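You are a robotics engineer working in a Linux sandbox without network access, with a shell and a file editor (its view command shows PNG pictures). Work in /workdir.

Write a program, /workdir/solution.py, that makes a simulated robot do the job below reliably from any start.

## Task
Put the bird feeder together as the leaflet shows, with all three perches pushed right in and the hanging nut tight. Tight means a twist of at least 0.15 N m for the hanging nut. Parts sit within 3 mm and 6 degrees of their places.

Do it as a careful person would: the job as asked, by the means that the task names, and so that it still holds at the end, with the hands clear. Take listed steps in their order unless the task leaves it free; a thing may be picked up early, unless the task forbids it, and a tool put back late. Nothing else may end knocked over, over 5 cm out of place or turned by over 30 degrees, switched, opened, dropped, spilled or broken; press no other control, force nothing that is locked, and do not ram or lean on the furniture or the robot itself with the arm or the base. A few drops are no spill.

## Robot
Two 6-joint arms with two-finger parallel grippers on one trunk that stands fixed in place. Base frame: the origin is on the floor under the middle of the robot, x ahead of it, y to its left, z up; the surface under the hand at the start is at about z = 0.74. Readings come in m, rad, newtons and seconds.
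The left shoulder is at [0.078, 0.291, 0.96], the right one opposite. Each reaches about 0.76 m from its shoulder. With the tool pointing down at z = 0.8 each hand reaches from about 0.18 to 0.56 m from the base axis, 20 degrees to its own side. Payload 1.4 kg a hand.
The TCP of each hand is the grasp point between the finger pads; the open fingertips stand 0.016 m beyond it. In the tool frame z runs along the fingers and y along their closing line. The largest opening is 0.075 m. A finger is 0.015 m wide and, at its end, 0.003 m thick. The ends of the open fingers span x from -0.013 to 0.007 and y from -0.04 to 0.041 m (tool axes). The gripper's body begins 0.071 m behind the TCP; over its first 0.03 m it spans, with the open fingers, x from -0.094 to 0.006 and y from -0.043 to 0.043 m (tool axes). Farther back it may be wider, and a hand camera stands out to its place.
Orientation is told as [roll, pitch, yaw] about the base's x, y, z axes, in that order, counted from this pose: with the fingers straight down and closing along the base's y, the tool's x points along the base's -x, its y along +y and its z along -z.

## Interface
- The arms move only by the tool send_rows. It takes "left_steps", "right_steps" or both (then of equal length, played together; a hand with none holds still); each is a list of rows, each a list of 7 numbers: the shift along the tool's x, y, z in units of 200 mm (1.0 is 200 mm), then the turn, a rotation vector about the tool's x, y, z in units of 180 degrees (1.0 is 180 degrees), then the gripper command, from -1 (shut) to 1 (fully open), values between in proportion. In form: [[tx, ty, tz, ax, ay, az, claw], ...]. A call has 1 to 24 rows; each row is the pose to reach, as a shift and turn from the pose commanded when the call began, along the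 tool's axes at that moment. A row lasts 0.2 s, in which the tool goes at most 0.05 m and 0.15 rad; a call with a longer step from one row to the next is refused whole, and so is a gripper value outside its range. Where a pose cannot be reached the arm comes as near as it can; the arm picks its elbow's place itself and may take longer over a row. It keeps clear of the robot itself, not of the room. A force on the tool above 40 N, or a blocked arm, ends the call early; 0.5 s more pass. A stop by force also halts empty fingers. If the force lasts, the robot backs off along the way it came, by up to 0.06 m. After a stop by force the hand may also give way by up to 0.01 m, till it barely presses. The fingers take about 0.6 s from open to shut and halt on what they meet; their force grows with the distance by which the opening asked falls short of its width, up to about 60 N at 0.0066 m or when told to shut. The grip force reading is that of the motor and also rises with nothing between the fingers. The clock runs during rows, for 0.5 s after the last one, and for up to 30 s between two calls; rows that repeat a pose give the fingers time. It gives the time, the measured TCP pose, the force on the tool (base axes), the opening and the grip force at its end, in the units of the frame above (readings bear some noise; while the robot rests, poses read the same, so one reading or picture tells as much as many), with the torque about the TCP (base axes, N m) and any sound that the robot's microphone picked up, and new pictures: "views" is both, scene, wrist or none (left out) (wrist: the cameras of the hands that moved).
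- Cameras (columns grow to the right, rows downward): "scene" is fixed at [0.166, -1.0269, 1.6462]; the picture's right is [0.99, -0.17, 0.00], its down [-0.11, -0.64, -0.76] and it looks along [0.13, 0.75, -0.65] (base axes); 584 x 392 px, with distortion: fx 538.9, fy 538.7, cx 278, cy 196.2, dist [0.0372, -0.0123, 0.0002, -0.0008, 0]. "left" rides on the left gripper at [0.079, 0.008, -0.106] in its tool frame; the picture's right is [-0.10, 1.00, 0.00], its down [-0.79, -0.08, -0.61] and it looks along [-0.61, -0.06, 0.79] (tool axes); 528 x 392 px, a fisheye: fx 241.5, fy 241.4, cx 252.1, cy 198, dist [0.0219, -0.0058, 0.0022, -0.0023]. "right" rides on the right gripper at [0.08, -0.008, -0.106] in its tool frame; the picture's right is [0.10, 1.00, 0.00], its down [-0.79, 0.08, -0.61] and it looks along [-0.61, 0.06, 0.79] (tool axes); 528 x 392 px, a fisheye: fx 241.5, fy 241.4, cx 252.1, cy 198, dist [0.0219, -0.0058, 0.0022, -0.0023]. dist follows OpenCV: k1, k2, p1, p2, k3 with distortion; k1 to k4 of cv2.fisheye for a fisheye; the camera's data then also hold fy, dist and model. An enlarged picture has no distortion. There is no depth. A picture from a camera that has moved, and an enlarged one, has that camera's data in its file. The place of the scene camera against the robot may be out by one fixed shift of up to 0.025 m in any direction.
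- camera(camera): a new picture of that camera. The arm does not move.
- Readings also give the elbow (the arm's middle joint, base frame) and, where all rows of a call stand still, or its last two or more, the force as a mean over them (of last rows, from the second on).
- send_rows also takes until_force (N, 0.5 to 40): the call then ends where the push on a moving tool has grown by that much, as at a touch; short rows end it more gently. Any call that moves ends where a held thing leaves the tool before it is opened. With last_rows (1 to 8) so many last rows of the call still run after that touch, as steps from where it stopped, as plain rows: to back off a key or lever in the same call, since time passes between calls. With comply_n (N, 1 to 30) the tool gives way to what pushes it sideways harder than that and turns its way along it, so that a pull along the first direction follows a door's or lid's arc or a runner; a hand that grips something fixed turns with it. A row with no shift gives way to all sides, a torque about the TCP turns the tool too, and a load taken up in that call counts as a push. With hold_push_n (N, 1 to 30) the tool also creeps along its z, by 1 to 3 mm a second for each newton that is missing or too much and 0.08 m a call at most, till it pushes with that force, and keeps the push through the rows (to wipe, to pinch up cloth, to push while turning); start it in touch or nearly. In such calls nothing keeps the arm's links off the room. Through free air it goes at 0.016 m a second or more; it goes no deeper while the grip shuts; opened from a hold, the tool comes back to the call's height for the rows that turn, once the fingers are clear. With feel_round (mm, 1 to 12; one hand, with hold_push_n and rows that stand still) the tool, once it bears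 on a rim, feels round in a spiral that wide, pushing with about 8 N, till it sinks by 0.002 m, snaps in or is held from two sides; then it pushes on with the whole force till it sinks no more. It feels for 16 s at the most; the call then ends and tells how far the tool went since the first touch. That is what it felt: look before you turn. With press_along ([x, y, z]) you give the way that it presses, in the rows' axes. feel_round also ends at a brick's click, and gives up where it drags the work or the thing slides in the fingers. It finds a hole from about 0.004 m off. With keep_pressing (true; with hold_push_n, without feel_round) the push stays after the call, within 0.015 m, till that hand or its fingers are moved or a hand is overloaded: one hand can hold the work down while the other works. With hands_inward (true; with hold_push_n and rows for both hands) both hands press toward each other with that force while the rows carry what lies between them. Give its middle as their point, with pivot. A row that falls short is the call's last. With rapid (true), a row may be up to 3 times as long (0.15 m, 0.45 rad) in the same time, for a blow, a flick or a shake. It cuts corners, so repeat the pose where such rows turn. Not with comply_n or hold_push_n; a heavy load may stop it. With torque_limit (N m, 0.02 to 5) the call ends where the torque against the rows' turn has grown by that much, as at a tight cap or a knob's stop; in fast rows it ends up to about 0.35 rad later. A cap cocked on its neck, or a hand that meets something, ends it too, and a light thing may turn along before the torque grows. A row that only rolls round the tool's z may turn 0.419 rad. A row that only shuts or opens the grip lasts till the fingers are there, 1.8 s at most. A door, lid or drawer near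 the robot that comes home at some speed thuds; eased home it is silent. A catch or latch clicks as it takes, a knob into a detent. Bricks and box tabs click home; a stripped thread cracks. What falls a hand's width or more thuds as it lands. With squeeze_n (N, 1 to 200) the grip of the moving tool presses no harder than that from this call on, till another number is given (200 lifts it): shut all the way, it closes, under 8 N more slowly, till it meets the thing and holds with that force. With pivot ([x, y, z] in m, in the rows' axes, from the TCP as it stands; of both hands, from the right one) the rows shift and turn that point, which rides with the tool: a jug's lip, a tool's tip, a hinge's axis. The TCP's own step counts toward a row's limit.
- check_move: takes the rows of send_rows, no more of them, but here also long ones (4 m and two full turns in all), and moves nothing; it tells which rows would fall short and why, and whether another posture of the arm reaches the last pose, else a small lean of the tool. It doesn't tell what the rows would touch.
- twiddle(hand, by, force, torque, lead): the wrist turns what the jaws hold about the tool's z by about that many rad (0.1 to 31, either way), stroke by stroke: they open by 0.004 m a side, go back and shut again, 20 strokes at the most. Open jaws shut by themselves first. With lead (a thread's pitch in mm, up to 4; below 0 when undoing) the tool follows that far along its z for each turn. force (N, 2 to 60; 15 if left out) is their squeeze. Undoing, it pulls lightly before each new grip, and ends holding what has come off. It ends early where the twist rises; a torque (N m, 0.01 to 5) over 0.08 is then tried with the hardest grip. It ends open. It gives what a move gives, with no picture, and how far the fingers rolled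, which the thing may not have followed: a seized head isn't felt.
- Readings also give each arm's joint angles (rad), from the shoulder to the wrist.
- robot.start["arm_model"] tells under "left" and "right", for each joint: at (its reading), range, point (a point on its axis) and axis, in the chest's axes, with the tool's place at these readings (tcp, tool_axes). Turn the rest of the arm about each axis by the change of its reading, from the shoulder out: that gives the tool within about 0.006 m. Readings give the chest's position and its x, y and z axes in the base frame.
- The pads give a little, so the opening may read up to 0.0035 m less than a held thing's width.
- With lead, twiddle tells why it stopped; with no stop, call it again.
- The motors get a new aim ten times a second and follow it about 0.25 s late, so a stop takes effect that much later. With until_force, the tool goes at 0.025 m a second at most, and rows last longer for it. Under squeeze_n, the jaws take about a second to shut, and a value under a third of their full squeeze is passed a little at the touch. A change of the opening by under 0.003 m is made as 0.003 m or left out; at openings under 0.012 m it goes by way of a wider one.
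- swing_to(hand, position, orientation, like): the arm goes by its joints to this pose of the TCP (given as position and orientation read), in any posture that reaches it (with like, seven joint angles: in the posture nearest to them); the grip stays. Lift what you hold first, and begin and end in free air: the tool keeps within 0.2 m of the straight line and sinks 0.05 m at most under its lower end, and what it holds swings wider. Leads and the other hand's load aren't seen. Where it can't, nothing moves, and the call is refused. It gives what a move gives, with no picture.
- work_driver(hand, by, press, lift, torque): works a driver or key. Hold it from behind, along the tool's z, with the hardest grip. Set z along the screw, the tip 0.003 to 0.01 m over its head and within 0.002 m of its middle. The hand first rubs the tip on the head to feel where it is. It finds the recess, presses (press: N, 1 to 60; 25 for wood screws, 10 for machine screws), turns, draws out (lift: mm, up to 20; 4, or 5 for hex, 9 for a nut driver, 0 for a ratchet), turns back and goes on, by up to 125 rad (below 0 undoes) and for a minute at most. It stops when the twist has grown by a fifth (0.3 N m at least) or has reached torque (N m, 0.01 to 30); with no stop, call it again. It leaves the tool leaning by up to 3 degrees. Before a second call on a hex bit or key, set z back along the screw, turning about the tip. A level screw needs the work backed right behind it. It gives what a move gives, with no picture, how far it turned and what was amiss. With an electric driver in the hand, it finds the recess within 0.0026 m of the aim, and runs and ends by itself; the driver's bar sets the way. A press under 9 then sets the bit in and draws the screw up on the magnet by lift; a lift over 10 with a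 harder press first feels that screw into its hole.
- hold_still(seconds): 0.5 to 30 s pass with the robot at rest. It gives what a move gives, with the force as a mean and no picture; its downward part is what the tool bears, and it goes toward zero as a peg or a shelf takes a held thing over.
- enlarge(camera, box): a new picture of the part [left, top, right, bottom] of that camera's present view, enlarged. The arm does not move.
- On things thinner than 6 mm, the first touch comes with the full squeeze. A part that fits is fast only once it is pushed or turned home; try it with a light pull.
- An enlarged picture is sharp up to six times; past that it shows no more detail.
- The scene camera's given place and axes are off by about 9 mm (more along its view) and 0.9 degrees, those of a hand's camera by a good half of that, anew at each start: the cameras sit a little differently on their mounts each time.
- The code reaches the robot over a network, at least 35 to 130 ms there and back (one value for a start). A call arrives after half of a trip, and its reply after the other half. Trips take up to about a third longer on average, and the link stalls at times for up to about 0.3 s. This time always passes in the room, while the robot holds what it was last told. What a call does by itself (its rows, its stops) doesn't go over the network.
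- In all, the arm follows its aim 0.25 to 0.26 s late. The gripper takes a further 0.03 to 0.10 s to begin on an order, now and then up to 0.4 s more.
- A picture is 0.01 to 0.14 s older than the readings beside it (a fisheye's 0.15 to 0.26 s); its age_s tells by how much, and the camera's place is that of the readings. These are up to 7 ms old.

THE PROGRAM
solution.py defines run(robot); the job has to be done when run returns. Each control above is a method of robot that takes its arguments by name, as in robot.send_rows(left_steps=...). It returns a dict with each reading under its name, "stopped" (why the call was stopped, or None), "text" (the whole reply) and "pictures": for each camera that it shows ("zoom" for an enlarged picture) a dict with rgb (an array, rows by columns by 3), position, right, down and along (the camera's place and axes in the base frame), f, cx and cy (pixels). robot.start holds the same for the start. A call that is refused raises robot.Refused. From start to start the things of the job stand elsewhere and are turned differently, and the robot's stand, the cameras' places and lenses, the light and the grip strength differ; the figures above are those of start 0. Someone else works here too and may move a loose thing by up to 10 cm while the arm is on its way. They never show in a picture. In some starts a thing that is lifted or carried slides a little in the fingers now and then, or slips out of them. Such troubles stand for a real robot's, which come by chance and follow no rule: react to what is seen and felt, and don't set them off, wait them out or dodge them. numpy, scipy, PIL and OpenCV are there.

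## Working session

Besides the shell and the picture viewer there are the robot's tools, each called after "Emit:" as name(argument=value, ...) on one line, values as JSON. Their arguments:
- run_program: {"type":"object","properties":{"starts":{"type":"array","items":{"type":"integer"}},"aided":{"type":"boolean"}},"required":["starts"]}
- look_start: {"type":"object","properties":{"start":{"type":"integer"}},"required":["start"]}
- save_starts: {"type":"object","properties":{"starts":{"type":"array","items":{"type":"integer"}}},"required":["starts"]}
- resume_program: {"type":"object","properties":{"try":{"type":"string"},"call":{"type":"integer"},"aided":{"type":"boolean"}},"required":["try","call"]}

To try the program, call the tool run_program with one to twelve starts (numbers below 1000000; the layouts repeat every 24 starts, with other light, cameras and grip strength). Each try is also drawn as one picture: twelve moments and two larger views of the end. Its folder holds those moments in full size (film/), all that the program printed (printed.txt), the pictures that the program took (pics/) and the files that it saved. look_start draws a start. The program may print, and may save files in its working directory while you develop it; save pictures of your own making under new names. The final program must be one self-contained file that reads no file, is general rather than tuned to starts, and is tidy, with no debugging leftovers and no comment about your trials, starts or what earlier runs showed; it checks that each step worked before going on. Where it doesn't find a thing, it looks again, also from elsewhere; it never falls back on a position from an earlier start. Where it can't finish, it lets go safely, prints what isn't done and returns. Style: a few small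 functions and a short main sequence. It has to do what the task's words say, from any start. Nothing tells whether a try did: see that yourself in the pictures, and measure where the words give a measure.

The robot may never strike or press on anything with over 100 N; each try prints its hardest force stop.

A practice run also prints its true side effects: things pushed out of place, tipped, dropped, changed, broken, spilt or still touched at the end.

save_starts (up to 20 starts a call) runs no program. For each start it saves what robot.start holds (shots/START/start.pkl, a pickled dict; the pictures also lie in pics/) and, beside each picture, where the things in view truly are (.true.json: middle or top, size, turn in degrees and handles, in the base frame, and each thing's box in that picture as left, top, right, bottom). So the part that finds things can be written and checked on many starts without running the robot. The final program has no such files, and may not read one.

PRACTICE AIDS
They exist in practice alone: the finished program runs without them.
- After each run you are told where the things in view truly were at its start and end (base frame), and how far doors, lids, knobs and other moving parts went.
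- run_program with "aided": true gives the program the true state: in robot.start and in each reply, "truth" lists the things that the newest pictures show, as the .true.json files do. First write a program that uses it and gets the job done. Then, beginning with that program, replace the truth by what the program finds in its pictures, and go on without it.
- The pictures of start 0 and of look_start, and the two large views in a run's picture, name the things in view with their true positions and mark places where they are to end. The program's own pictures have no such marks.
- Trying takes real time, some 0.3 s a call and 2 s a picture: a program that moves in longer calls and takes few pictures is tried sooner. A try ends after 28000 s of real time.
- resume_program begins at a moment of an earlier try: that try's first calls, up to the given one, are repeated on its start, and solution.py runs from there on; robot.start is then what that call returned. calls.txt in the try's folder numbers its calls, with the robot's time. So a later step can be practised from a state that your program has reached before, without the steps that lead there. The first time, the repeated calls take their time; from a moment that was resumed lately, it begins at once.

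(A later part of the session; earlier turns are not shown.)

```bash
cd /workdir; awk '$1>=395 && $1<=600' runs/095_start161/log.txt | grep -v "ERR rel" | cut -c1-150 | head -150
```

```text
 396  666.2    grip l 0.0543 [0.1, -0.1, 1.2]
 398  668.6 see L tube ok agree 0.92 chi 2.1 size 80 [ 0.1  1.4  2.2  0.7  0.4 -0. ] 0.2s
 401  676.5 see L collar NO agree 0.79 chi 27.6 size 183 [-0.2  2.1  1.3 -0.2  0.4 -1.7] 1.5s
 402  676.5 see L collar ok agree 0.85 chi 13.1 size 146 [-0.3  2.2  1.4 -0.2  0.4 -1.8] 2.4s
 403  676.5 see L dish ok agree 0.82 chi 7.4 size 200 [-1.  -0.5  0.7 -0.4  0.2 -0.1] 1.1s
 404  676.5 see L rod ok agree 0.81 chi 2.4 size 130 [ 0.3 -0.1 -0.8 -0.2  0.   0. ] 0.3s
 407  683.3 see L tube ok agree 0.84 chi 0.1 size 80 [ 0.1  0.1  0.1 -0.  -0.1 -0. ] 0.7s
 408  686.8 > enter 
 410  688.5 see L tube ok agree 0.86 chi 0.1 size 80 [-0.1  0.1 -0.  -0.   0.1 -0. ] 0.4s
 411  688.5 see L collar ok agree 0.80 chi 13.1 size 200 [-1.6  1.4  0.8 -0.1  0.3 -1. ] 0.6s
 412  688.5 see L dish ok agree 0.74 chi 9.7 size 200 [-0.8  0.   0.4 -0.1  0.2 -0. ] 1.2s
 413  693.1 > watch_across 
 415  696.5 see R collar ok agree 0.74 chi 2.8 size 171 [-0.4  2.8  0.4  0.2  0.   0.8] 1.2s
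 416  696.5 see R dish ok agree 0.62 chi 2.0 size 129 [-0.4 -0.9  0.1  0.   0.1  0.1] 0.4s
 417  696.5 see R tube NO agree 0.47 chi 1.8 size 80 [-0.  -0.  -0.5 -0.1 -0.   0. ] 0.3s
 418  696.5 see R tube ok agree 0.61 chi 2.6 size 80 [-0.2  1.3  0.5  9.6 -0.2 -0.6] 0.4s
 421  703.0    sink from [ 0.9  0.2 77.3  0.3 -0.1 -0.5] doubt 3.07
 422  704.0    sink want 71.3 [ 0.1 -0.3 68.9 -0.2  0.2  0.1] [0.6, 0.5, 0.1]
 423  705.1    sink want 65.3 [ 0.8  2.9 68.1  0.7 -0.2 -0.2] [-1.4, 1.1, 3.8]
 424  706.2    sink want 61.5 [ 3.4  4.9 67.5  1.  -0.7  0.1] [-1.8, 0.8, 4.4]
 424  706.2    sink failed
 424  706.2    wiggle
 426  714.1    sink from [ 2.   3.3 67.3  0.7 -0.3 -0.5] doubt 3.09
 427  715.2    sink want 61.5 [ 4.   5.  67.5  1.3 -0.7 -0.5] [-0.6, 0.6, 3.9]
 427  715.2    sink failed
 427  715.2    probe
 431  720.0    sink from [ 1.7 -0.6 76.   0.2 -0.3  0.4] doubt 3.09
 432  721.1    sink want 70.0 [ 4.2  1.9 74.   0.9 -0.4 -0. ] [0.6, 0.8, 2.6]
 433  722.8    sink want 64.0 [ 3.4  3.2 67.5  1.1 -0.4 -0.1] [1.1, 0.3, 4.2]
 434  723.9    sink want 61.5 [ 4.7  2.7 67.2  1.  -0.5 -0.1] [-0.3, -0.4, 3.9]
 434  723.9    sink failed
 441  732.1    sink from [ 2.1  0.8 75.6  0.2 -0.6  0.6] doubt 3.10
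 442  733.1    sink want 69.6 [ 4.   2.8 70.5  0.6 -0.1  0. ] [1.3, -0.6, 1.2]
 443  734.2    sink want 63.6 [ 3.2  4.1 67.   0.5 -0.3  0. ] [-0.4, 1.5, 2.9]
 444  735.3    sink want 61.5 [ 5.2  3.9 66.7  0.7 -0.4  0. ] [1.0, 0.6, 4.3]
 444  735.3    sink failed
 447  739.1    sink from [-0.9 -2.6 76.3 -0.1 -0.1 -0.1] doubt 3.11
 448  740.2    sink want 70.3 [-0.6  0.2 74.6  0.7 -0.2 -0. ] [-1.8, 0.9, 3.4]
 449  741.9    sink want 64.3 [ 0.4  3.9 71.7  1.5 -0.4  0. ] [-1.0, 2.3, 5.6]
 449  741.9    sink failed
 452  745.7    sink from [ 1.6  2.  73.9  0.1  0.3 -0.5] doubt 3.11
 453  746.8    sink want 67.9 [ 1.9  4.1 67.3 -0.  -0.3  0.4] [0.3, 0.2, 2.2]
 454  747.9    sink want 61.5 [ 4.1  5.2 66.6  0.7 -0.5 -0. ] [-0.8, 0.2, 5.0]
 454  747.9    sink failed
 457  751.7    sink from [-3.3  0.7 75.2  0.3  0.3 -0.2] doubt 3.11
 458  752.8    sink want 69.2 [-0.9  4.1 72.7  0.7 -0.5  0. ] [-0.1, -0.7, 1.8]
 459  754.4    sink want 61.5 [ 1.9  7.  72.   1.7 -0.8 -0.2] [-1.0, 1.7, 6.1]
 459  754.4    sink failed
 462  758.2    sink from [-1.1  3.1 75.2  0.5 -0.5 -0.1] doubt 3.11
 463  759.4    sink want 69.2 [ 0.6  5.7 73.4  0.7 -0.6  0.2] [0.0, 1.4, 2.5]
 464  761.0    sink want 61.5 [ 3.  10.  71.9  1.6 -1.  -0. ] [-0.4, 1.2, 5.5]
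 464  761.0    sink failed
 464  761.0    probe False [ 0. -0.  0.]
 468  764.9 see L tube NO agree 0.52 chi 17.4 size 80 [-2.9  8.6  0.2  1.3  3.2  4. ] 0.5s
 469  764.9 see L tube ok agree 0.56 chi 2.1 size 80 [ 0.3  1.1 -3.2 -7.6 -0.3 -0.1] 0.2s
 470  764.9 see L collar ok agree 0.82 chi 2.1 size 172 [-1.4  0.6  1.8 -0.1  0.1 -1.1] 0.4s
 471  764.9 see L dish ok agree 0.73 chi 2.3 size 200 [ 0.1 -0.8 -0.1 -0.1  0.1  0. ] 0.3s
 472  764.9 see R tube NO agree 0.35 chi 4.1 size 80 [-1.9  2.9  2.6  1.2  0.2 -1.4] 0.2s
 473  764.9 see R tube ok agree 0.59 chi 3.0 size 80 [-1.3  3.8  6.6 -1.9  6.3 -0.8] 0.2s
 474  764.9 see R collar ok agree 0.71 chi 3.8 size 192 [ 0.7 -3.5 -4.4 -1.1 -0.3  0.7] 0.5s
 475  764.9 see R dish ok agree 0.62 chi 2.4 size 130 [-0.1 -1.3  0.   0.   0.1  0. ] 0.4s
 476  770.9 > watch_across 
 478  772.1 see R collar ok agree 0.73 chi 0.3 size 171 [-0.6  0.7  0.3 -0.1  0.   0.1] 0.5s
 479  772.1 see R dish ok agree 0.70 chi 2.5 size 131 [-0.1 -1.2  0.1  0.1  0.1  0. ] 0.3s
 480  772.1 see R tube NO agree 0.34 chi 1.1 size 80 [-0.1  0.1  0.3 -0.1 -0.5 -1.5] 0.3s
 481  772.1 see R tube NO agree 0.51 chi 2.4 size 80 [-3.7  2.8 -2.8  6.6 -0.2 -0.6] 0.2s
 484  779.0    sink from [ 2.9  3.1 78.4  0.6 -0.5 -0.2] doubt 1.75
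 485  780.0    sink want 72.4 [ 1.3  3.7 76.6  0.8 -0.6 -0.1] [0.4, -0.1, 1.3]
 486  782.2    sink want 66.4 [ 2.6  2.8 71.4  0.9 -0.3 -0.4] [-0.6, 1.1, 5.8]
 486  782.2    sink failed
 486  782.2    wiggle
 488  790.1    sink from [-0.1 -0.3 70.5 -0.2 -0.2 -0.3] doubt 1.80
 489  791.1    sink want 64.5 [ 1.7  2.4 71.1  0.9 -0.5  0.3] [-0.2, 2.1, 6.3]
 489  791.1    sink failed
 489  791.1    probe
 492  794.9    sink from [ 2.  -0.5 77.  -0.3 -0.6  0.3] doubt 1.85
 493  796.0    sink want 71.0 [ 1.2 -0.3 72.7  0.3 -0.  -0.2] [0.9, -0.6, 0.1]
 494  797.1    sink want 65.0 [ 1.9 -0.  71.   0.6 -0.3  0.3] [0.0, 2.4, 7.4]
 494  797.1    sink failed
 497  800.3    sink from [ 2.  -0.6 76.2  0.4 -0.2 -0.3] doubt 1.89
 498  801.3    sink want 70.2 [ 1.3 -0.3 71.9  0.1  0.2  0.4] [-0.3, 0.6, 1.1]
 499  802.4    sink want 64.2 [ 3.3  0.5 71.1  0.5 -0.1 -0. ] [-0.7, 1.3, 7.2]
 499  802.4    sink failed
 503  806.6    sink from [-0.8 -0.5 77.5 -0.1  0.4  0.4] doubt 1.92
 504  807.7    sink want 71.5 [-0.4 -0.5 73.   0.5  0.1 -0. ] [0.9, -3.0, 1.5]
 505  808.7    sink want 65.5 [ 0.3 -0.4 70.7  0.4 -0.6  0.2] [-0.3, 0.6, 4.5]
 505  808.7    sink failed
 509  813.0    sink from [-0.6 -0.4 73.4  0.  -0.  -0.4] doubt 1.94
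 510  814.1    sink want 67.4 [ 1.7  2.  71.4  0.2 -0.1  0. ] [-0.7, 4.0, 4.5]
 511  815.7    sink want 61.5 [ 2.4  2.3 70.7  0.3 -0.4  0.2] [-1.5, 4.2, 8.9]
 511  815.7    sink failed
 514  819.0    sink from [-0.3  1.2 78.   0.2  0.4 -0.4] doubt 1.95
 515  820.0    sink want 72.0 [-0.5  0.4 73.1  0.3 -0.2 -0.2] [0.0, -1.3, 1.6]
 516  821.1    sink want 66.0 [-0.6  1.6 70.7  0.8 -0.3 -0.3] [-1.7, 2.0, 6.0]
 516  821.1    sink failed
 519  824.9    sink from [-2.   2.  76.7  0.4 -0.1  0.2] doubt 1.97
 520  826.0    sink want 70.7 [-0.8  1.7 71.6  0.  -0.1 -0.3] [-1.6, 1.0, 1.4]
 521  827.0    sink want 64.7 [-0.2  2.9 70.6  0.3 -0.5  0.2] [-1.0, 2.5, 6.9]
 521  827.0    sink failed
 521  827.0    probe False [ 0. -0.  0.]
 523  828.2 see L tube NO agree 0.51 chi 14.9 size 80 [-1.4  2.4 -3.3  1.4  0.4 -7.3] 0.4s
 524  828.2 see L tube NO agree 0.54 chi 2.1 size 80 [ 2.4 -0.8 -3.7  4.8 -3.2  1.1] 0.2s
 525  828.2 see L collar ok agree 0.77 chi 5.4 size 200 [-1.9  0.3  1.5 -0.1  0.2 -0.4] 0.4s
 526  828.2 see L dish ok agree 0.74 chi 2.5 size 200 [-0.1 -0.2  0.2 -0.1  0.1  0. ] 0.4s
 527  828.2 see R tube NO agree 0.33 chi 2.7 size 80 [-0.5  2.4 -1.3  0.6  0.1 -0.7] 0.2s
 528  828.2 see R tube NO agree 0.41 chi 1.5 size 80 [-1.9  4.7 -0.7  0.3 -3.  -5.1] 0.3s
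 529  828.2 see R collar ok agree 0.71 chi 3.1 size 200 [ 0.7 -0.1 -0.4 -0.  -0.   0.4] 0.8s
 530  828.2 see R dish ok agree 0.63 chi 2.2 size 131 [ 0. -1.  0.  0. -0.  0.] 0.3s
 535  837.5    sink from [-0.2  1.  75.7 -0.3 -0.   0.8] doubt 2.12
 536  838.5    sink want 69.7 [ 1.   1.  71.1  0.1  0.3 -0.3] [0.2, 0.8, 3.1]
 537  839.6    sink want 63.7 [ 0.8  3.3 70.4  0.7 -0.3  0.4] [-1.7, 1.5, 7.0]
 537  839.6    sink failed
 537  839.6    wiggle
 539  847.6    sink from [ 0.3  0.  70.2  0.1 -0.1 -0. ] doubt 2.19
 540  848.7    sink want 64.2 [-0.4  2.5 70.5  0.8 -0.1  0.3] [-0.9, 2.7, 6.2]
 540  848.7    sink failed
 540  848.7    probe
 544  853.8    sink from [ 1.1  0.  78.3 -0.  -0.4  0.1] doubt 2.23
 545  854.8    sink want 72.3 [ 2.2 -0.2 74.7  0.5 -0.4  0.4] [1.7, -1.0, 0.5]
 546  855.9    sink want 66.3 [ 3.3  1.2 70.6  0.8 -0.2 -0.3] [0.0, 1.1, 7.3]
 547  857.7    sink want 61.5 [ 3.2  1.4 70.3  0.8 -0.4  0.1] [-0.2, 2.4, 8.8]
 547  857.7    sink failed
 548  859.4    sink from [ 2.  -0.2 76.6  0.5 -0.2  0.2] doubt 2.26
 549  860.4    sink want 70.6 [ 2.3  0.7 71.8  0.2  0.2 -0.2] [-0.7, 1.7, 0.9]
 550  861.5    sink want 64.6 [ 3.2  0.7 70.7  0.2 -0.1  0.1] [-0.3, 2.1, 5.8]
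 550  861.5    sink failed
 553  864.6    sink from [ 0.7 -0.5 78.7  0.1  0.4 -0.7] doubt 2.27
 554  865.7    sink want 72.7 [ 0.2  0.  75.5  0.5 -0.2  0.2] [0.7, 0.3, 1.8]
 555  866.8    sink want 66.7 [ 0.6  0.6 71.   0.6 -0.3 -0.1] [-0.1, -0.1, 4.1]
 556  868.4    sink want 61.5 [ 1.2  1.4 70.6  0.9 -0.6 -0.1] [-0.2, 2.9, 7.5]
 556  868.4    sink failed
 560  873.3    sink from [ 0.8  0.8 74.   0.1 -0.6  0.4] doubt 2.30
 561  874.3    sink want 68.0 [ 1.6  2.2 70.8  0.1 -0.3  0.1] [-2.0, 2.6, 1.4]
 562  875.4    sink want 61.5 [ 3.1  3.  70.4  0.5 -0.5  0. ] [-1.5, 2.7, 7.9]
 562  875.4    sink failed
 566  879.8    sink from [-1.3  1.5 78.1 -0.1  0.5 -0.5] doubt 2.30
 567  880.8    sink want 72.1 [-0.6  1.1 73.8  0.2 -0.4 -0.1] [-0.3, -0.8, 0.5]
 568  881.9    sink want 66.1 [-0.7  2.  70.6  0.5 -0.5 -0.1] [-1.2, 1.1, 7.3]
 569  883.0    sink want 61.5 [-0.2  3.3 70.   1.  -0.7 -0.1] [-1.4, 1.8, 5.7]
 569  883.0    sink failed
 572  886.8    sink from [-1.9  1.6 76.3  0.1 -0.4  0.5] doubt 2.31
 573  887.8    sink want 70.3 [ 0.2  1.6 71.4  0.  -0.  -0.1] [1.2, 0.2, 2.2]
 574  888.9    sink want 64.3 [ 0.1  3.6 70.2  0.5 -0.5 -0. ] [-2.2, 3.0, 7.5]
 574  888.9    sink failed
 574  888.9    probe False [ 0. -0.  0.]
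 576  889.9 see L tube NO agree 0.52 chi 8.5 size 80 [-1.4  1.6 -3.3  0.6  0.3 -3.8] 0.2s
 577  889.9 see L tube ok agree 0.79 chi 1.8 size 80 [-1.8 -0.2 -4.   3.8 -3.   2.7] 0.2s
 578  889.9 see L collar ok agree 0.77 chi 5.0 size 164 [-1.3 -0.3  2.3 -0.7 -0.2 -0.1] 0.4s
 579  889.9 see L dish ok agree 0.73 chi 2.0 size 200 [ 0.3 -0.8 -0.4 -0.   0.1  0.1] 0.3s
 580  889.9 see R tube ok agree 0.65 chi 2.0 size 80 [ 0.7 -1.   0.3 -0.   0.1 -0.4] 0.2s
```

```bash
cd /workdir; awk '$1>=735 && $1<=834' runs/095_start149/log.txt | grep -v "ERR rel" | cut -c1-190 | head -110
```

```text
 737 1238.5 see L perch ok agree 0.87 chi 0.0 size 46 [-0.1  0.3  0.1  0.   0.   0.1] 0.1s
 737 1238.5    dragged -0.1  1.0s
 740 1246.4 see L roof ok agree 0.83 chi 0.2 size 200 [-0.1 -0.2  0.1  0.  -0.  -0. ] 0.1s
 743 1251.7    grip l 0.0049 [1.0, -0.7, -0.2]
 744 1256.0   reply send_rows stopped in row 11 (left hand): the torque grew by the amount asked; the commanded pose is now the measured one ['stopped in row 11 (left hand): the torque grew 
 744 1256.0    force l [-0.1, 0.4, 0.3] [-0.13, -0.24, 0.01]
 746 1257.4 see L perch ok agree 0.99 chi 0.2 size 35 [ 0.4 -0.5 -0.3 -0.   0.  -1.1] 0.1s
 746 1257.4    dragged 1.0  1.2s
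 748 1258.7 see L roof ok agree 0.88 chi 2.1 size 200 [-0.7  0.9  0.  -0.1 -0.1 -0.6] 0.2s
 750 1261.6   reply send_rows stopped in row 1 (left hand): the held thing left the tool; the commanded pose is now the measured one ['stopped in row 1 (left hand): the held thing left the t
 750 1261.6 !! trouble: the left arm was stopped: stopped in row 1 (left hand): the held thing left the tool; the commanded pose is now the measured one
 750 1261.6    at [('attempt', 2149), ('do_step', 2140), ('tighten', 2099), ('<genexpr>', 2099), ('stroke', 2076), ('grip', 925), ('send', 839)]
 755 1268.7 see L dish ok agree 0.87 chi 4.6 size 200 [-2.8  2.5 -0.1  0.2  0.2 -0.1] 0.3s
 755 1268.7 > sweep []
 755 1268.7 > tighten 
 759 1275.8 see L nut ok agree 0.79 chi 0.3 size 120 [-0.2 -0.2  0.5 -0.1  0.1  1. ] 0.3s
 760 1275.8 see L roof ok agree 0.86 chi 0.6 size 200 [ 0.1 -0.1  0.2 -0.1 -0.1 -0. ] 0.2s
 763 1280.2 see L roof ok agree 0.94 chi 7.1 size 200 [ 1.6  0.9  0.1 -0.1 -0.2 -0.1] 0.2s
 765 1284.4    grip l 0.0049 [-1.0, 0.0, -0.2]
 766 1285.5   reply send_rows stopped in row 3 (left hand): the torque grew by the amount asked; the commanded pose is now the measured one ['stopped in row 3 (left hand): the torque grew by
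 766 1285.5    force l [0.1, 0.2, -0.4] [-0.2, -0.24, 0.01]
 768 1287.1 see L perch ok agree 0.99 chi 0.9 size 33 [-0.7 -0.6 -0.8 -0.1  0.1  0.5] 0.1s
 768 1287.1    dragged -0.6  1.1s
 770 1288.4 see L roof ok agree 0.94 chi 0.7 size 200 [-0.7  0.3 -0.1 -0.1  0.  -0.4] 0.2s
 772 1292.9    grip l 0.0049 [-0.6, 0.5, 1.0]
 773 1295.4   reply send_rows stopped in row 5 (left hand): the torque grew by the amount asked; the commanded pose is now the measured one ['stopped in row 5 (left hand): the torque grew by
 773 1295.4    force l [-0.1, 0.9, -0.6] [-0.12, -0.13, 0.0]
 775 1297.2 see L perch ok agree 0.99 chi 0.6 size 34 [ 0.6 -1.1 -0.3 -0.1  0.  -1.6] 0.1s
 775 1297.2    dragged 1.5  1.0s
 777 1301.7 > confirm 
 778 1301.7 see L roof ok agree 0.90 chi 3.9 size 200 [ 1.6  1.4  0.2 -0.  -0.1  0.2] 0.2s
 779 1301.7 see L nut ok agree 0.75 chi 1.2 size 120 [ 0.2  0.2 -0.4 -0.2  0.1 -0.6] 0.3s
 780 1301.7    truth [('dish', 0.0, 0, 0), ('cone', 1.0, 13, 0), ('coll', 8.1, 13, 0), ('perc', 68.0, 24, 94), ('perc', 68.1, 27, 94), ('perc', 66.6, 27, 94), ('tube', 1.0, 63, 0), ('roof', 
 780 1301.7 MARK s9 call 780
 783 1306.5 see L dish ok agree 0.90 chi 1.3 size 199 [-1.4  0.9 -0.5  0.1  0.1  0.1] 0.3s
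 783 1306.5 > sweep []
 783 1306.5 > push_home 
 786 1314.0 see L dish NO agree 0.46 chi 0.8 size 175 [-0.6  0.1 -0.6  0.1  0.1 -0.1] 0.2s
 787 1314.0 see L dish NO agree 0.48 chi 0.4 size 173 [ 0.4 -1.4 -1.1  0.1 -0.1  0.7] 0.4s
 788 1314.0 see L perch ok agree 0.78 chi 0.5 size 171 [ 0.1 -0.1  0.1  0.4 -0.2  0.1] 0.2s
 792 1321.3 > confirm 
 795 1326.8 see L collar NO agree 0.54 chi 1.8 size 176 [-1.2 -0.8 -0.9  0.1  0.2  0.2] 0.5s
 796 1326.8 see L collar ok agree 0.56 chi 0.3 size 150 [-1.3 -0.7 -1.   0.1  0.3  0. ] 0.5s
 797 1326.8 see L perch ok agree 0.94 chi 1.8 size 183 [-0.   0.5  0.6 -3.2  1.7 -1.1] 0.1s
 797 1326.8    seat perch [-0.7  0.3  0.4]
 797 1326.8    perch out 0.4
 798 1326.8    truth [('dish', 0.0, 0, 0), ('cone', 1.0, 13, 0), ('coll', 8.1, 13, 0), ('perc', 66.6, 25, 94), ('perc', 68.1, 27, 94), ('perc', 66.6, 27, 94), ('tube', 1.0, 63, 0), ('roof', 
 798 1326.8 MARK s10 call 798
 800 1331.8 see L dish ok agree 0.85 chi 4.3 size 200 [-1.9  2.8 -1.1  0.2  0.2  0.1] 0.3s
 800 1331.8 > sweep []
 800 1331.8 > push_home 
 801 1334.2 > confirm 
 803 1337.4 see L collar ok agree 0.66 chi 5.9 size 189 [-0.7 -3.   1.4 -0.2  0.2 -0.1] 0.4s
 804 1337.4 see L perch ok agree 0.76 chi 1.6 size 153 [-0.4 -0.8  0.6  0.1 -2.8 -2.5] 0.2s
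 804 1337.4    seat perch [-0.7  0.6  0.5]
 804 1337.4    perch out 0.5
 805 1337.4    truth [('dish', 0.0, 0, 0), ('cone', 1.0, 13, 0), ('coll', 8.1, 13, 0), ('perc', 66.6, 25, 94), ('perc', 68.1, 27, 94), ('perc', 66.6, 27, 94), ('tube', 1.0, 63, 0), ('roof', 
 805 1337.4 MARK s11 call 805
 807 1341.5 see L dish ok agree 0.86 chi 8.2 size 200 [-0.4  4.4 -0.7  0.4  0.   0.2] 0.4s
 807 1341.5 > sweep []
 807 1341.5 > push_home 
 811 1350.7 see L dish NO agree 0.36 chi 4.6 size 200 [ 1.2  0.9  1.5  0.2  0.1 -0.1] 0.4s
 812 1350.7 see L dish NO agree 0.46 chi 0.5 size 147 [ 1.2 -0.5  2.1  0.1  0.3 -0.2] 0.3s
 813 1350.7 see L perch NO agree 0.50 chi 3.3 size 168 [-0.2 -1.2  1.8 -0.9 -0.6 -0.7] 0.2s
 814 1350.7 see L perch NO agree 0.53 chi 0.3 size 133 [-0.8 -1.7  1.7 -1.3 -0.8  0.4] 0.2s
 814 1350.7 !! trouble: cannot see the feeder
 814 1350.7    at [('attempt', 2149), ('do_step', 2140), ('fit_perch', 1924), ('push_home', 1957)]
 817 1359.0 see L dish ok agree 0.88 chi 2.4 size 200 [-1.1  2.3 -0.2  0.2  0.1  0. ] 0.3s
 817 1359.0 > sweep []
 817 1359.0 > push_home 
 821 1369.4 see L dish ok agree 0.73 chi 18.4 size 200 vs 0.69 [-0.2 -4.7  0.4 -0.6  0.  -0.1] 0.6s
 822 1369.4 see L perch ok agree 0.90 chi 0.8 size 168 [ 0.1  0.5  0.8 -0.2 -0.1 -0.6] 0.2s
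 826 1377.1 > confirm 
 829 1381.7 see L collar ok agree 0.64 chi 3.9 size 130 [ 0.1  3.6 -0.   0.  -0.  -0.2] 0.4s
 830 1381.7 see L perch ok agree 0.92 chi 0.7 size 157 [ 0.6 -0.6  0.8  1.   0.6  1.2] 0.2s
 830 1381.7    seat perch [-0.4 -0.3  0.8]
 830 1381.7    perch out 0.8
 831 1381.7    truth [('dish', 0.0, 0, 0), ('cone', 1.0, 13, 0), ('coll', 8.1, 13, 0), ('perc', 66.6, 25, 94), ('perc', 68.1, 27, 94), ('perc', 66.6, 27, 94), ('tube', 1.0, 63, 0), ('roof', 
 834 1389.2    truth [('dish', 0.0, 0, 0), ('cone', 1.0, 13, 0), ('coll', 8.1, 13, 0), ('perc', 66.6, 25, 94), ('perc', 68.1, 27, 94), ('perc', 66.6, 27, 94), ('tube', 1.0, 63, 0), ('roof', 
 834 1389.2 MARK end call 834
 834 1389.2 END 2275s {'send_rows': (522, 1607), 'enlarge': (271, 310), 'camera': (41, 45)} cpu 165
```

```bash
cd /workdir && ls && wc -l src/*.py && cat src/e_look.py
```

```text
__pycache__
build.py
dev
keep
last.sh
mont.py
ov.py
pics
pv.py
runs
shots
solution.py
src
start0
sum.sh
   292 src/a_geometry.py
   244 src/b_belief.py
   231 src/c_vision.py
   334 src/d_arm.py
   367 src/e_look.py
   330 src/f_handle.py
   305 src/g_perch.py
    72 src/h_job.py
  2175 total


# ---------------------------------------------------------------- finding the parts

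def least_agreement(arm, part):
    """The share of its edges that a picture has to bear out. The collar's round body alone agrees at any turn,
    and a perch in the hand fits falsely where it shows against the wooden table."""
    strict = part.kind is COLLAR and not part.parent and not part.strayed or part.kind is PERCH and part.parent is arm
    return 0.72 if strict else 0.55


def margin(arm, part):
    """How far from its believed place a part may show to this camera."""
    jacobian = part.seen_from(arm.camera)[:3]
    return 0.006 + 2.5 * np.sqrt(np.linalg.eigvalsh(jacobian @ arm.belief.cov @ jacobian.T).max())


def photograph(arm, part=None):
    """A picture from the hand's camera, enlarged on where the part may be; None if that is out of view."""
    if part is None:
        data = arm.bench.robot.camera(camera=arm.side)["pictures"][arm.side]
    else:
        points = apply(inv(arm.camera.pose) @ part.pose, part.kind.skin)
        usable = arm.lens.shows(points) & (unit(points)[:, 2] > 0.55)
        if usable.mean() < 0.4:
            return None
        pixels = arm.lens.pixels(points[usable])
        border = (margin(arm, part) / norm(points[usable]) * arm.lens.focal[0])[:, None]
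        low, high = (pixels - border).min(0), (pixels + border).max(0)
        half = np.clip((high - low).max() / 2, 44, 150)
        middle = np.clip((low + high) / 2, half, arm.lens.size - half - 1)
        corners = np.r_[middle - half, middle + half].astype(int).tolist()
        data = arm.bench.robot.enlarge(camera=arm.side, box=corners)["pictures"]["zoom"]
    picture = Picture(data)
    arm.read(picture.read_pose @ inv(arm.mount))
    return picture


def blockers(arm, part=None):
    """The solids that may hide the part from this camera, with their poses in the camera's frame."""
    found = [solid for hand in arm.bench.arms if part is not hand.tips for solid in hand.solids()]
    found.append(([Hull(box(*arm.bench.PLATFORM.T / MM))], SAME))
    eye, whole = arm.camera.pose[:3, 3], part.parent if part in (arm.bench.rod, arm.bench.lugs) else part
    for other in arm.bench.parts:
        if other.known and other is not whole and not other.kind.clear:
            if part is None or norm(np.cross(other.middle - eye, unit(part.middle - eye))) < (
                    other.kind.radius + 1.5 * part.kind.radius):
                found.append((other.kind.solids, other.pose))
    return [(solids, inv(arm.camera.pose) @ pose) for solids, pose in found]


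def turnings(pose, kind):
    """Stacks of the poses that come from turning this one about the vertical."""
    middle, period = apply(pose, kind.middle), kind.period if abs(pose[2, 2]) > 0.98 else 2 * pi
    turns = frame(middle, np.outer(np.arange(-18, 18) * period / 36, Z)) @ frame(-middle) @ pose
    return np.split(turns, 2) if period else [turns[:1]]


def measure(arm, part, picture, turning=()):
    """Finds the part in the picture near where it is believed, or in any turn of some poses, and updates the belief.
    Tells whether it is there, or gives None if too little of it can show."""
    camera, kind, hiding = arm.camera.pose, part.kind, blockers(arm, part)
    crop = Crop(picture, kind, inv(camera) @ part.pose, margin(arm, part))

    def expected():
        rows, sight = both(camera).T @ part.seen_from(arm.camera), apply(inv(camera), part.middle)
        to_origin = lever((inv(camera) @ part.pose)[:3, 3] - sight)
        noise = to_origin @ np.diag(np.repeat([0.12 * MM, 0.15 * MM / kind.radius], 3) ** 2) @ to_origin.T
        noise[:3, :3] += np.outer(sight, sight) * 0.004 ** 2
        return rows, rows @ arm.belief.cov @ rows.T + noise

    def trial(start):
        part.local = start
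        prior, (jacobian, doubt) = inv(camera) @ part.pose, expected()
        _, pose, left_open = scan(crop, kind, prior[None], doubt, hiding)
        pose, information, agreement = fit(crop, kind, sift(crop, kind, pose, left_open, hiding), prior, doubt, hiding)
        return agreement, start, jacobian, doubt, twist_between(prior, pose), information

    before = part.local
    starts = [before @ inv(part.pose) @ stack[scan(crop, kind, inv(camera) @ stack, expected()[1], hiding)[0]]
              for pose in turning for stack in turnings(pose, kind)]
    agreement, start, jacobian, doubt, twist, information = best(map(trial, starts or [before]))
    surprise, moved = twist @ solve(doubt, twist), both(camera) @ twist * [1, 1, 0, 0, 0, 0]
    if agreement > least_agreement(arm, part) and 12 < surprise < 25 and not part.parent:
        part.loosen(np.outer(moved, moved))        # the part was moved; the arm is not to blame
        agreement, start, jacobian, doubt, twist, information = trial(start)
    seen = bool(agreement > least_agreement(arm, part) and twist @ solve(doubt, twist) < 25)
    part.local = start if seen else before
    if seen:
        arm.belief.update(jacobian, doubt, twist, information)
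    return seen if information.any() else None


def look(arm, part):
    """Measures a part in a new picture. If it isn't as believed, allows that the arm is a little off,
    and the part too unless it is seated."""
    picture = photograph(arm, part)
    seen = picture and measure(arm, part, picture)
    if seen is False and part in arm.bench.parts:
        before = arm.belief.cov.copy()
        doubt = spread(4, 4, 4, 6, 6, 6) if part.parent else spread(12, 12, 0, 0, 0, 8 * bool(part.kind.period))
        part.loosen(doubt * (not part.seated))
        arm.allow_play()
        turning = [] if part.parent or part.kind is DISH else [part.pose]
        seen = measure(arm, part, photograph(arm, part) or picture, turning)
        if not seen:
            arm.belief.cov = before
    return seen


def likely_places(arm, part, picture):
    """The two places at which the picture best shows a part's colour: on the arm's half of the board, or,
    for a part that has strayed, also beside the board, in the dish, and below where it was last."""
    bench, kind = arm.bench, part.kind
    height = 0.015 if kind is DISH else apply(kind.rest, kind.middle)[2]
    hiding = [(solids, pose) for solids, pose in blockers(arm) if not part.strayed or solids is not DISH.solids]
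    colour, outside = from_above(picture, arm.camera.pose, height, hiding, bench.board), bench.outside(GRID)
    spots = colour_spots(colour, bench.board, kind, part.strayed | (outside > -0.015))
    ignored = [other for other in bench.parts if other.rides_on(part) or not other.known] + bench.cradles
    if part.strayed:
        spots *= np.clip(0.8 - 5 * outside, 0, 1)
        spots += 0.3 * np.exp(-(norm(GRID - part.middle[:2]) / 0.04) ** 2)
        ignored.append(bench.dish)
    else:
        spots[(outside > 0.05) | (GRID[..., 1] * arm.outward < -0.01 - kind.radius)] = 0
    spots[bench.distance(np.dstack([GRID, np.full(spots.shape, BOARD + 0.015)]), ignored, False) < 0.006] = 0
    for _ in range(2):
        if spots.max() > 0.12:
            yield (place := GRID.reshape(-1, 2)[spots.argmax()])
            spots[norm(GRID - place) < max(0.03, 0.7 * kind.radius)] = 0


def try_place(arm, part, place):
    """Tells whether a part shows near this place: at rest on the board, astride its edge, or anyhow if it strayed."""
    bench, kind = arm.bench, part.kind
    part.rest(*place, spot_of(part.pose, kind)[2], 4 + 0.12 * kind.radius / MM)
    poses = [part.pose]
    if part.strayed:
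        ground = bench.ground(place) + FLOOR * (norm(place - bench.dish.middle[:2]) < 0.06)
        poses = [frame((*place, ground)) @ kind.lying(tilt) for tilt in kind.falls]
        part.place(None, poses[0], spread(10, 10, 5, 7, 7, 10))
    if kind.rest is SAME and abs(bench.outside(place)) < 0.02 + 0.3 * kind.radius:
        poses.append(frame((*place, TABLE)) @ kind.lying(0.75 * (BOARD - TABLE) / kind.bulk[0][1]))
        part.loosen(spread(3, 3, 1.5, 3, 3, 0))
    aim_along(arm, part)
    close = photograph(arm, part)
    seen = bool(close and measure(arm, part, close, poses))
    part.strayed |= seen and len(poses) > 1 and bench.outside(part.middle) > -0.012
    return seen


def has_twin(bench, part):
    """Whether a like part is believed at the same place, so that one thing has been taken for both."""
    return any(norm(other.middle - part.middle) < (0.011 if part.strayed or other.strayed else 0.02)
               for other in bench.parts if other.known and other.kind is part.kind and other is not part)


def examine(bench, part):
    """Makes out from close by how a part that has strayed lies; tells whether a look from another side bears it out."""
    arm, sides = nearest(bench, part), []
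    park(arm.other)
    for _ in range(3):
        watch_over(arm, part.middle, sides)
        if sides and look(arm, part):
            return True
        if not try_place(arm, part, part.middle[:2]):
            break
        sides.append(unit(arm.camera.pose[:3, 3] - part.middle))
    return False


def search(arm, wanted):
    """Looks from where the hand is for those of these parts whose place isn't known."""
    picture = photograph(arm)
    for part in [part for part in wanted if not part.known]:
        last_seen, start = (part.parent, part.local), arm.joints
        for place in list(likely_places(arm, part, picture)):
            seen = try_place(arm, part, place) and (not part.strayed or examine(arm.bench, part))
            part.known = seen and not has_twin(arm.bench, part)
            if part.known:
                break
            part.parent, part.local = last_seen
        if norm(arm.joints - start) > 0.01:
            picture = photograph(arm)


def aim_along(arm, part):
    """Notes that a part's place was read off this camera's picture, so that it shares the camera's errors."""
    change = np.eye(len(arm.belief.cov))
    carried = (lever(part.pose[:3, 3] - arm.camera.pose[:3, 3]) @ arm.camera.jacobian())[:3]
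    sight = part.pose[:3, 3] - arm.camera.pose[:3, 3]
    change[part.errors][:2] += (carried - np.outer(sight / sight[2], carried[2]))[:2]
    arm.belief.cov = change @ arm.belief.cov @ change.T


def hand_poses(at, yaws, tilts, rolls=0.0):
    """Poses of the tool at a point; with a positive tilt the camera rises over that point."""
    return chain(frame(at), spin(Z, yaws), FINGERS_DOWN, spin(Y, tilts), spin(X, rolls))


def lookouts(arm):
    """Poses of the tool from which its camera overlooks the board; the arm parks at the first."""
    return [hand_poses((x, arm.outward * y, z), arm.outward * yaw, tilt)[0] for x, y, z, yaw, tilt in (
        (0.3, 0.33, 1.0, 0, -0.05), (0.38, 0.22, 1.04, -0.4, -0.35), (0.45, 0.33, 1.0, 0, -0.3),
        (0.3, 0.12, 1.0, -0.5, -0.05))]


def park(*arms):
    """Takes arms to their side, as far as the way is free; twice, as one may first be in the other's way."""
    for arm in arms * len(arms):
        home = lookouts(arm)[0]
        if abs(arm.joints - arm.joints_for(home)).max() > 0.15:
            arm.try_travel(home)


def watch(arm, point, prefer, distances=(0.19, 0.25, 0.32)):
    """Brings the camera to see a point past the fingers, from the free place that gets the best mark for its joint
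    angles, the way to the camera and its distance. Tells whether there was such a place."""
    if any(part.kind is ROOF for part in arm.held):
        sights = unit(array([(-0.04, 0, 1)]))
    else:
        sights = unit(array([(-0.25, 0, 1), (-0.7, 0.65, 0.75), (-0.7, -0.65, 0.75)]))[:3 if arm.gap < 0.02 else 1]
    aimed = frame(-arm.mount[:3, 3] - np.multiply.outer(distances, sights))
    poses = chain(hand_poses(point, angles(18), np.arange(-1.3, 0.61, 0.19), np.arange(-0.9, 1, 0.3)), aimed)
    joints, eyes = arm.joints_for(poses), (poses @ arm.mount)[:, :3, 3] - point
    leeway = arm.leeway(joints)
    marks = np.where(leeway > 0.1, prefer(np.nan_to_num(joints), unit(eyes), norm(eyes)) + np.minimum(leeway, 0.3), -99)
    ranked = np.argsort(-marks)[:min((marks > -99).sum(), 1500)]
    sight_lines = point + eyes[ranked, None] * np.linspace(0.2, 0.9, 8)[:, None]
    room = arm.bench.distance(sight_lines, arm.held + arm.other.held, arm.bench.calibrated)
    open_view = (np.minimum(room, arm.other.distance(sight_lines)) / norm(sight_lines - point)).min(1, initial=0.25)
    marks = marks[ranked] + 5 * open_view
    ranked = ranked[np.argsort(-marks)[:(open_view > 0).sum()]]
    for batch in np.array_split(ranked, 10):
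        free = batch[arm.clearance(joints[batch]) > 0.022] if len(batch) else []
        if len(free) and arm.try_travel(poses[free[0]]):
            return True
    return False


def watch_across(arm, point, axis, steep):
    """Brings the camera to see a point from close by, across this axis, and about this steeply from above."""
    return watch(arm, point, lambda joints, ways, distances: -abs(ways @ axis) - 0.5 * abs(ways[:, 2] - steep)
                 - 4 * distances - 0.05 * norm(joints - arm.joints))


def watch_near(arm, point, pose):
    """Brings the camera to see a point from a posture close to that for this pose, so that their errors are alike."""
    near = arm.joints_for(pose)
    return watch(arm, point, lambda joints, ways, distances: -norm(joints - near) - 2 * distances)


def watch_over(arm, point, sides=()):
    """Brings the camera to see a point from half above, and not from these sides."""
    def prefer(joints, ways, distances):
        alike = (ways @ np.reshape(sides, (-1, 3)).T).max(1, initial=0.75)
        return -3 * abs(ways[:, 2] - 0.75) - 3 * abs(distances - 0.25) - 0.3 * norm(joints - arm.joints) - 6 * alike

    return watch(arm, point, prefer)


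def nearest(bench, part):
    return min(bench.arms, key=lambda arm: norm(arm.linkage.points[0] - part.middle))


def sweep(bench, wanted):
    """Searches for these parts over where they were lost, from where the hands are, and from the lookouts;
    tells whether all were found."""
    for part in wanted:
        if part.strayed and not part.known and watch_over(arm := nearest(bench, part), part.middle):
            search(arm, [part])
    views = [(arm, None) for arm in bench.arms] + [(arm, pose) for arm in bench.arms for pose in lookouts(arm)[::-1]]
    for arm, pose in views:
        if all(part.known for part in wanted):
            break
        if pose is not None:
            park(arm.other)
            arm.try_travel(pose)
        search(arm, wanted)
    return all(part.known for part in wanted)


def take_stock(bench, parts):
    """Looks whether those of these parts that are loose are still where they were, and finds those that aren't."""
    for part in parts:
        if part.known and part.parent is None:
            arm = min(bench.arms, key=lambda arm: norm(arm.pose[:3, 3] - part.middle))
            riders = [rider for rider in (bench.roof, bench.collar) if rider.parent is part]
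            others = [(arm.other, part)] + [(arm, rider) for rider in riders]
            if look(arm, part) is False and not any(look(*pair) for pair in others) or has_twin(bench, part):
                part.lose()
    if not sweep(bench, parts):
        missing = [part for part in parts if not part.known]
        for part in missing:
            part.lose()
        raise Trouble("cannot find the " + missing[0].kind.name)


def calibrate(arm):
    """Looks at the dish from postures far apart, which shows the errors of the arm's joints and camera.
    Gives for each look the arm, its joint angles, and the dish's pose in the camera's frame."""
    dish, visited, sightings = arm.bench.dish, [arm.joints], []

    def novelty(joints, ways, distances):
        return cdist(joints, visited).min(1) - 0.25 * norm(joints - arm.joints) - 3 * distances - 9 * (ways[:, 2] < 0.6)

    for _ in range(6):
        if watch(arm, dish.pose[:3, 3] + 0.02 * Z, novelty, (0.3, 0.34, 0.38)):
            visited.append(arm.joints)
            if seen := look(arm, dish):
                sightings.append((arm, arm.joints, inv(arm.camera.pose) @ dish.pose))
            elif seen is False:
                take_stock(arm.bench, [dish])
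    return sightings


def has_moved(dish, arm, joints, sighting):
    """Whether the dish no longer shows as it did from this posture."""
    park(arm.other)
    arm.travel(arm.pose_at(joints))
    dish.loosen(spread(10, 10, 0, 0, 0, 0))
    seen = look(arm, dish)
    return not seen or norm((arm.pose_at(joints) @ arm.camera.local @ sighting - dish.pose)[:2, 3]) > 6 * MM


def outline_board(bench, greys):
    """Puts the board where these maps from above are grey, with other colours round it."""
    size = (BOARD_SIZE / 0.0025).astype(int)
    kernel = np.pad(np.ones(size), 12, constant_values=-2)
    score = cv2.filter2D(np.sign(np.sum(greys, 0)).astype(np.float32), -1, kernel, borderType=cv2.BORDER_CONSTANT)
    bench.board = GRID.reshape(-1, 2)[score.argmax()] + np.outer((-0.5, 0.5), BOARD_SIZE)


def survey(bench):
    """Learns the errors of both arms, by a dish that has to stand still meanwhile, and finds the board."""
    for arm in bench.arms:
        for pose in lookouts(arm)[:2] * (arm.claw == 1):
            arm.travel(pose)
            if look(arm, arm.tips):
                break
        arm.grip(0)
    take_stock(bench, [bench.dish])
    bench.dish.loosen(spread(10, 10, 0, 0, 0, 0))
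    greys, sightings = [], []
    for arm in bench.arms:
        park(arm.other)
        sightings += calibrate(arm)
        for pose in lookouts(arm)[1::-1]:
            arm.travel(pose)
            colour = from_above(photograph(arm), arm.camera.pose, 0, blockers(arm), bench.board)
            greys.append(np.where(norm(colour) < 0.25, 1.5, -1.0 * (colour[..., 0] < 9)))
    if not sightings or has_moved(bench.dish, *sightings[0]):
        for arm in bench.arms:
            arm.forget()
        raise Trouble("the dish was moved during the survey")
    outline_board(bench, greys)
    park(*bench.arms)


def find_parts(bench):
    """Finds all parts, and notes the cradles in which the perches lie."""
    take_stock(bench, bench.parts)
    bench.calibrated = True
    bench.perches.sort(key=lambda perch: norm(perch.middle - bench.dish.middle))
    for perch, cradles in zip(bench.perches, bench.cradles):
        cradles.place(perch, SAME, spread(0.1, 0.1, 0.1, 0.1, 0.1, 0.1))
        cradles.attach(None)
```

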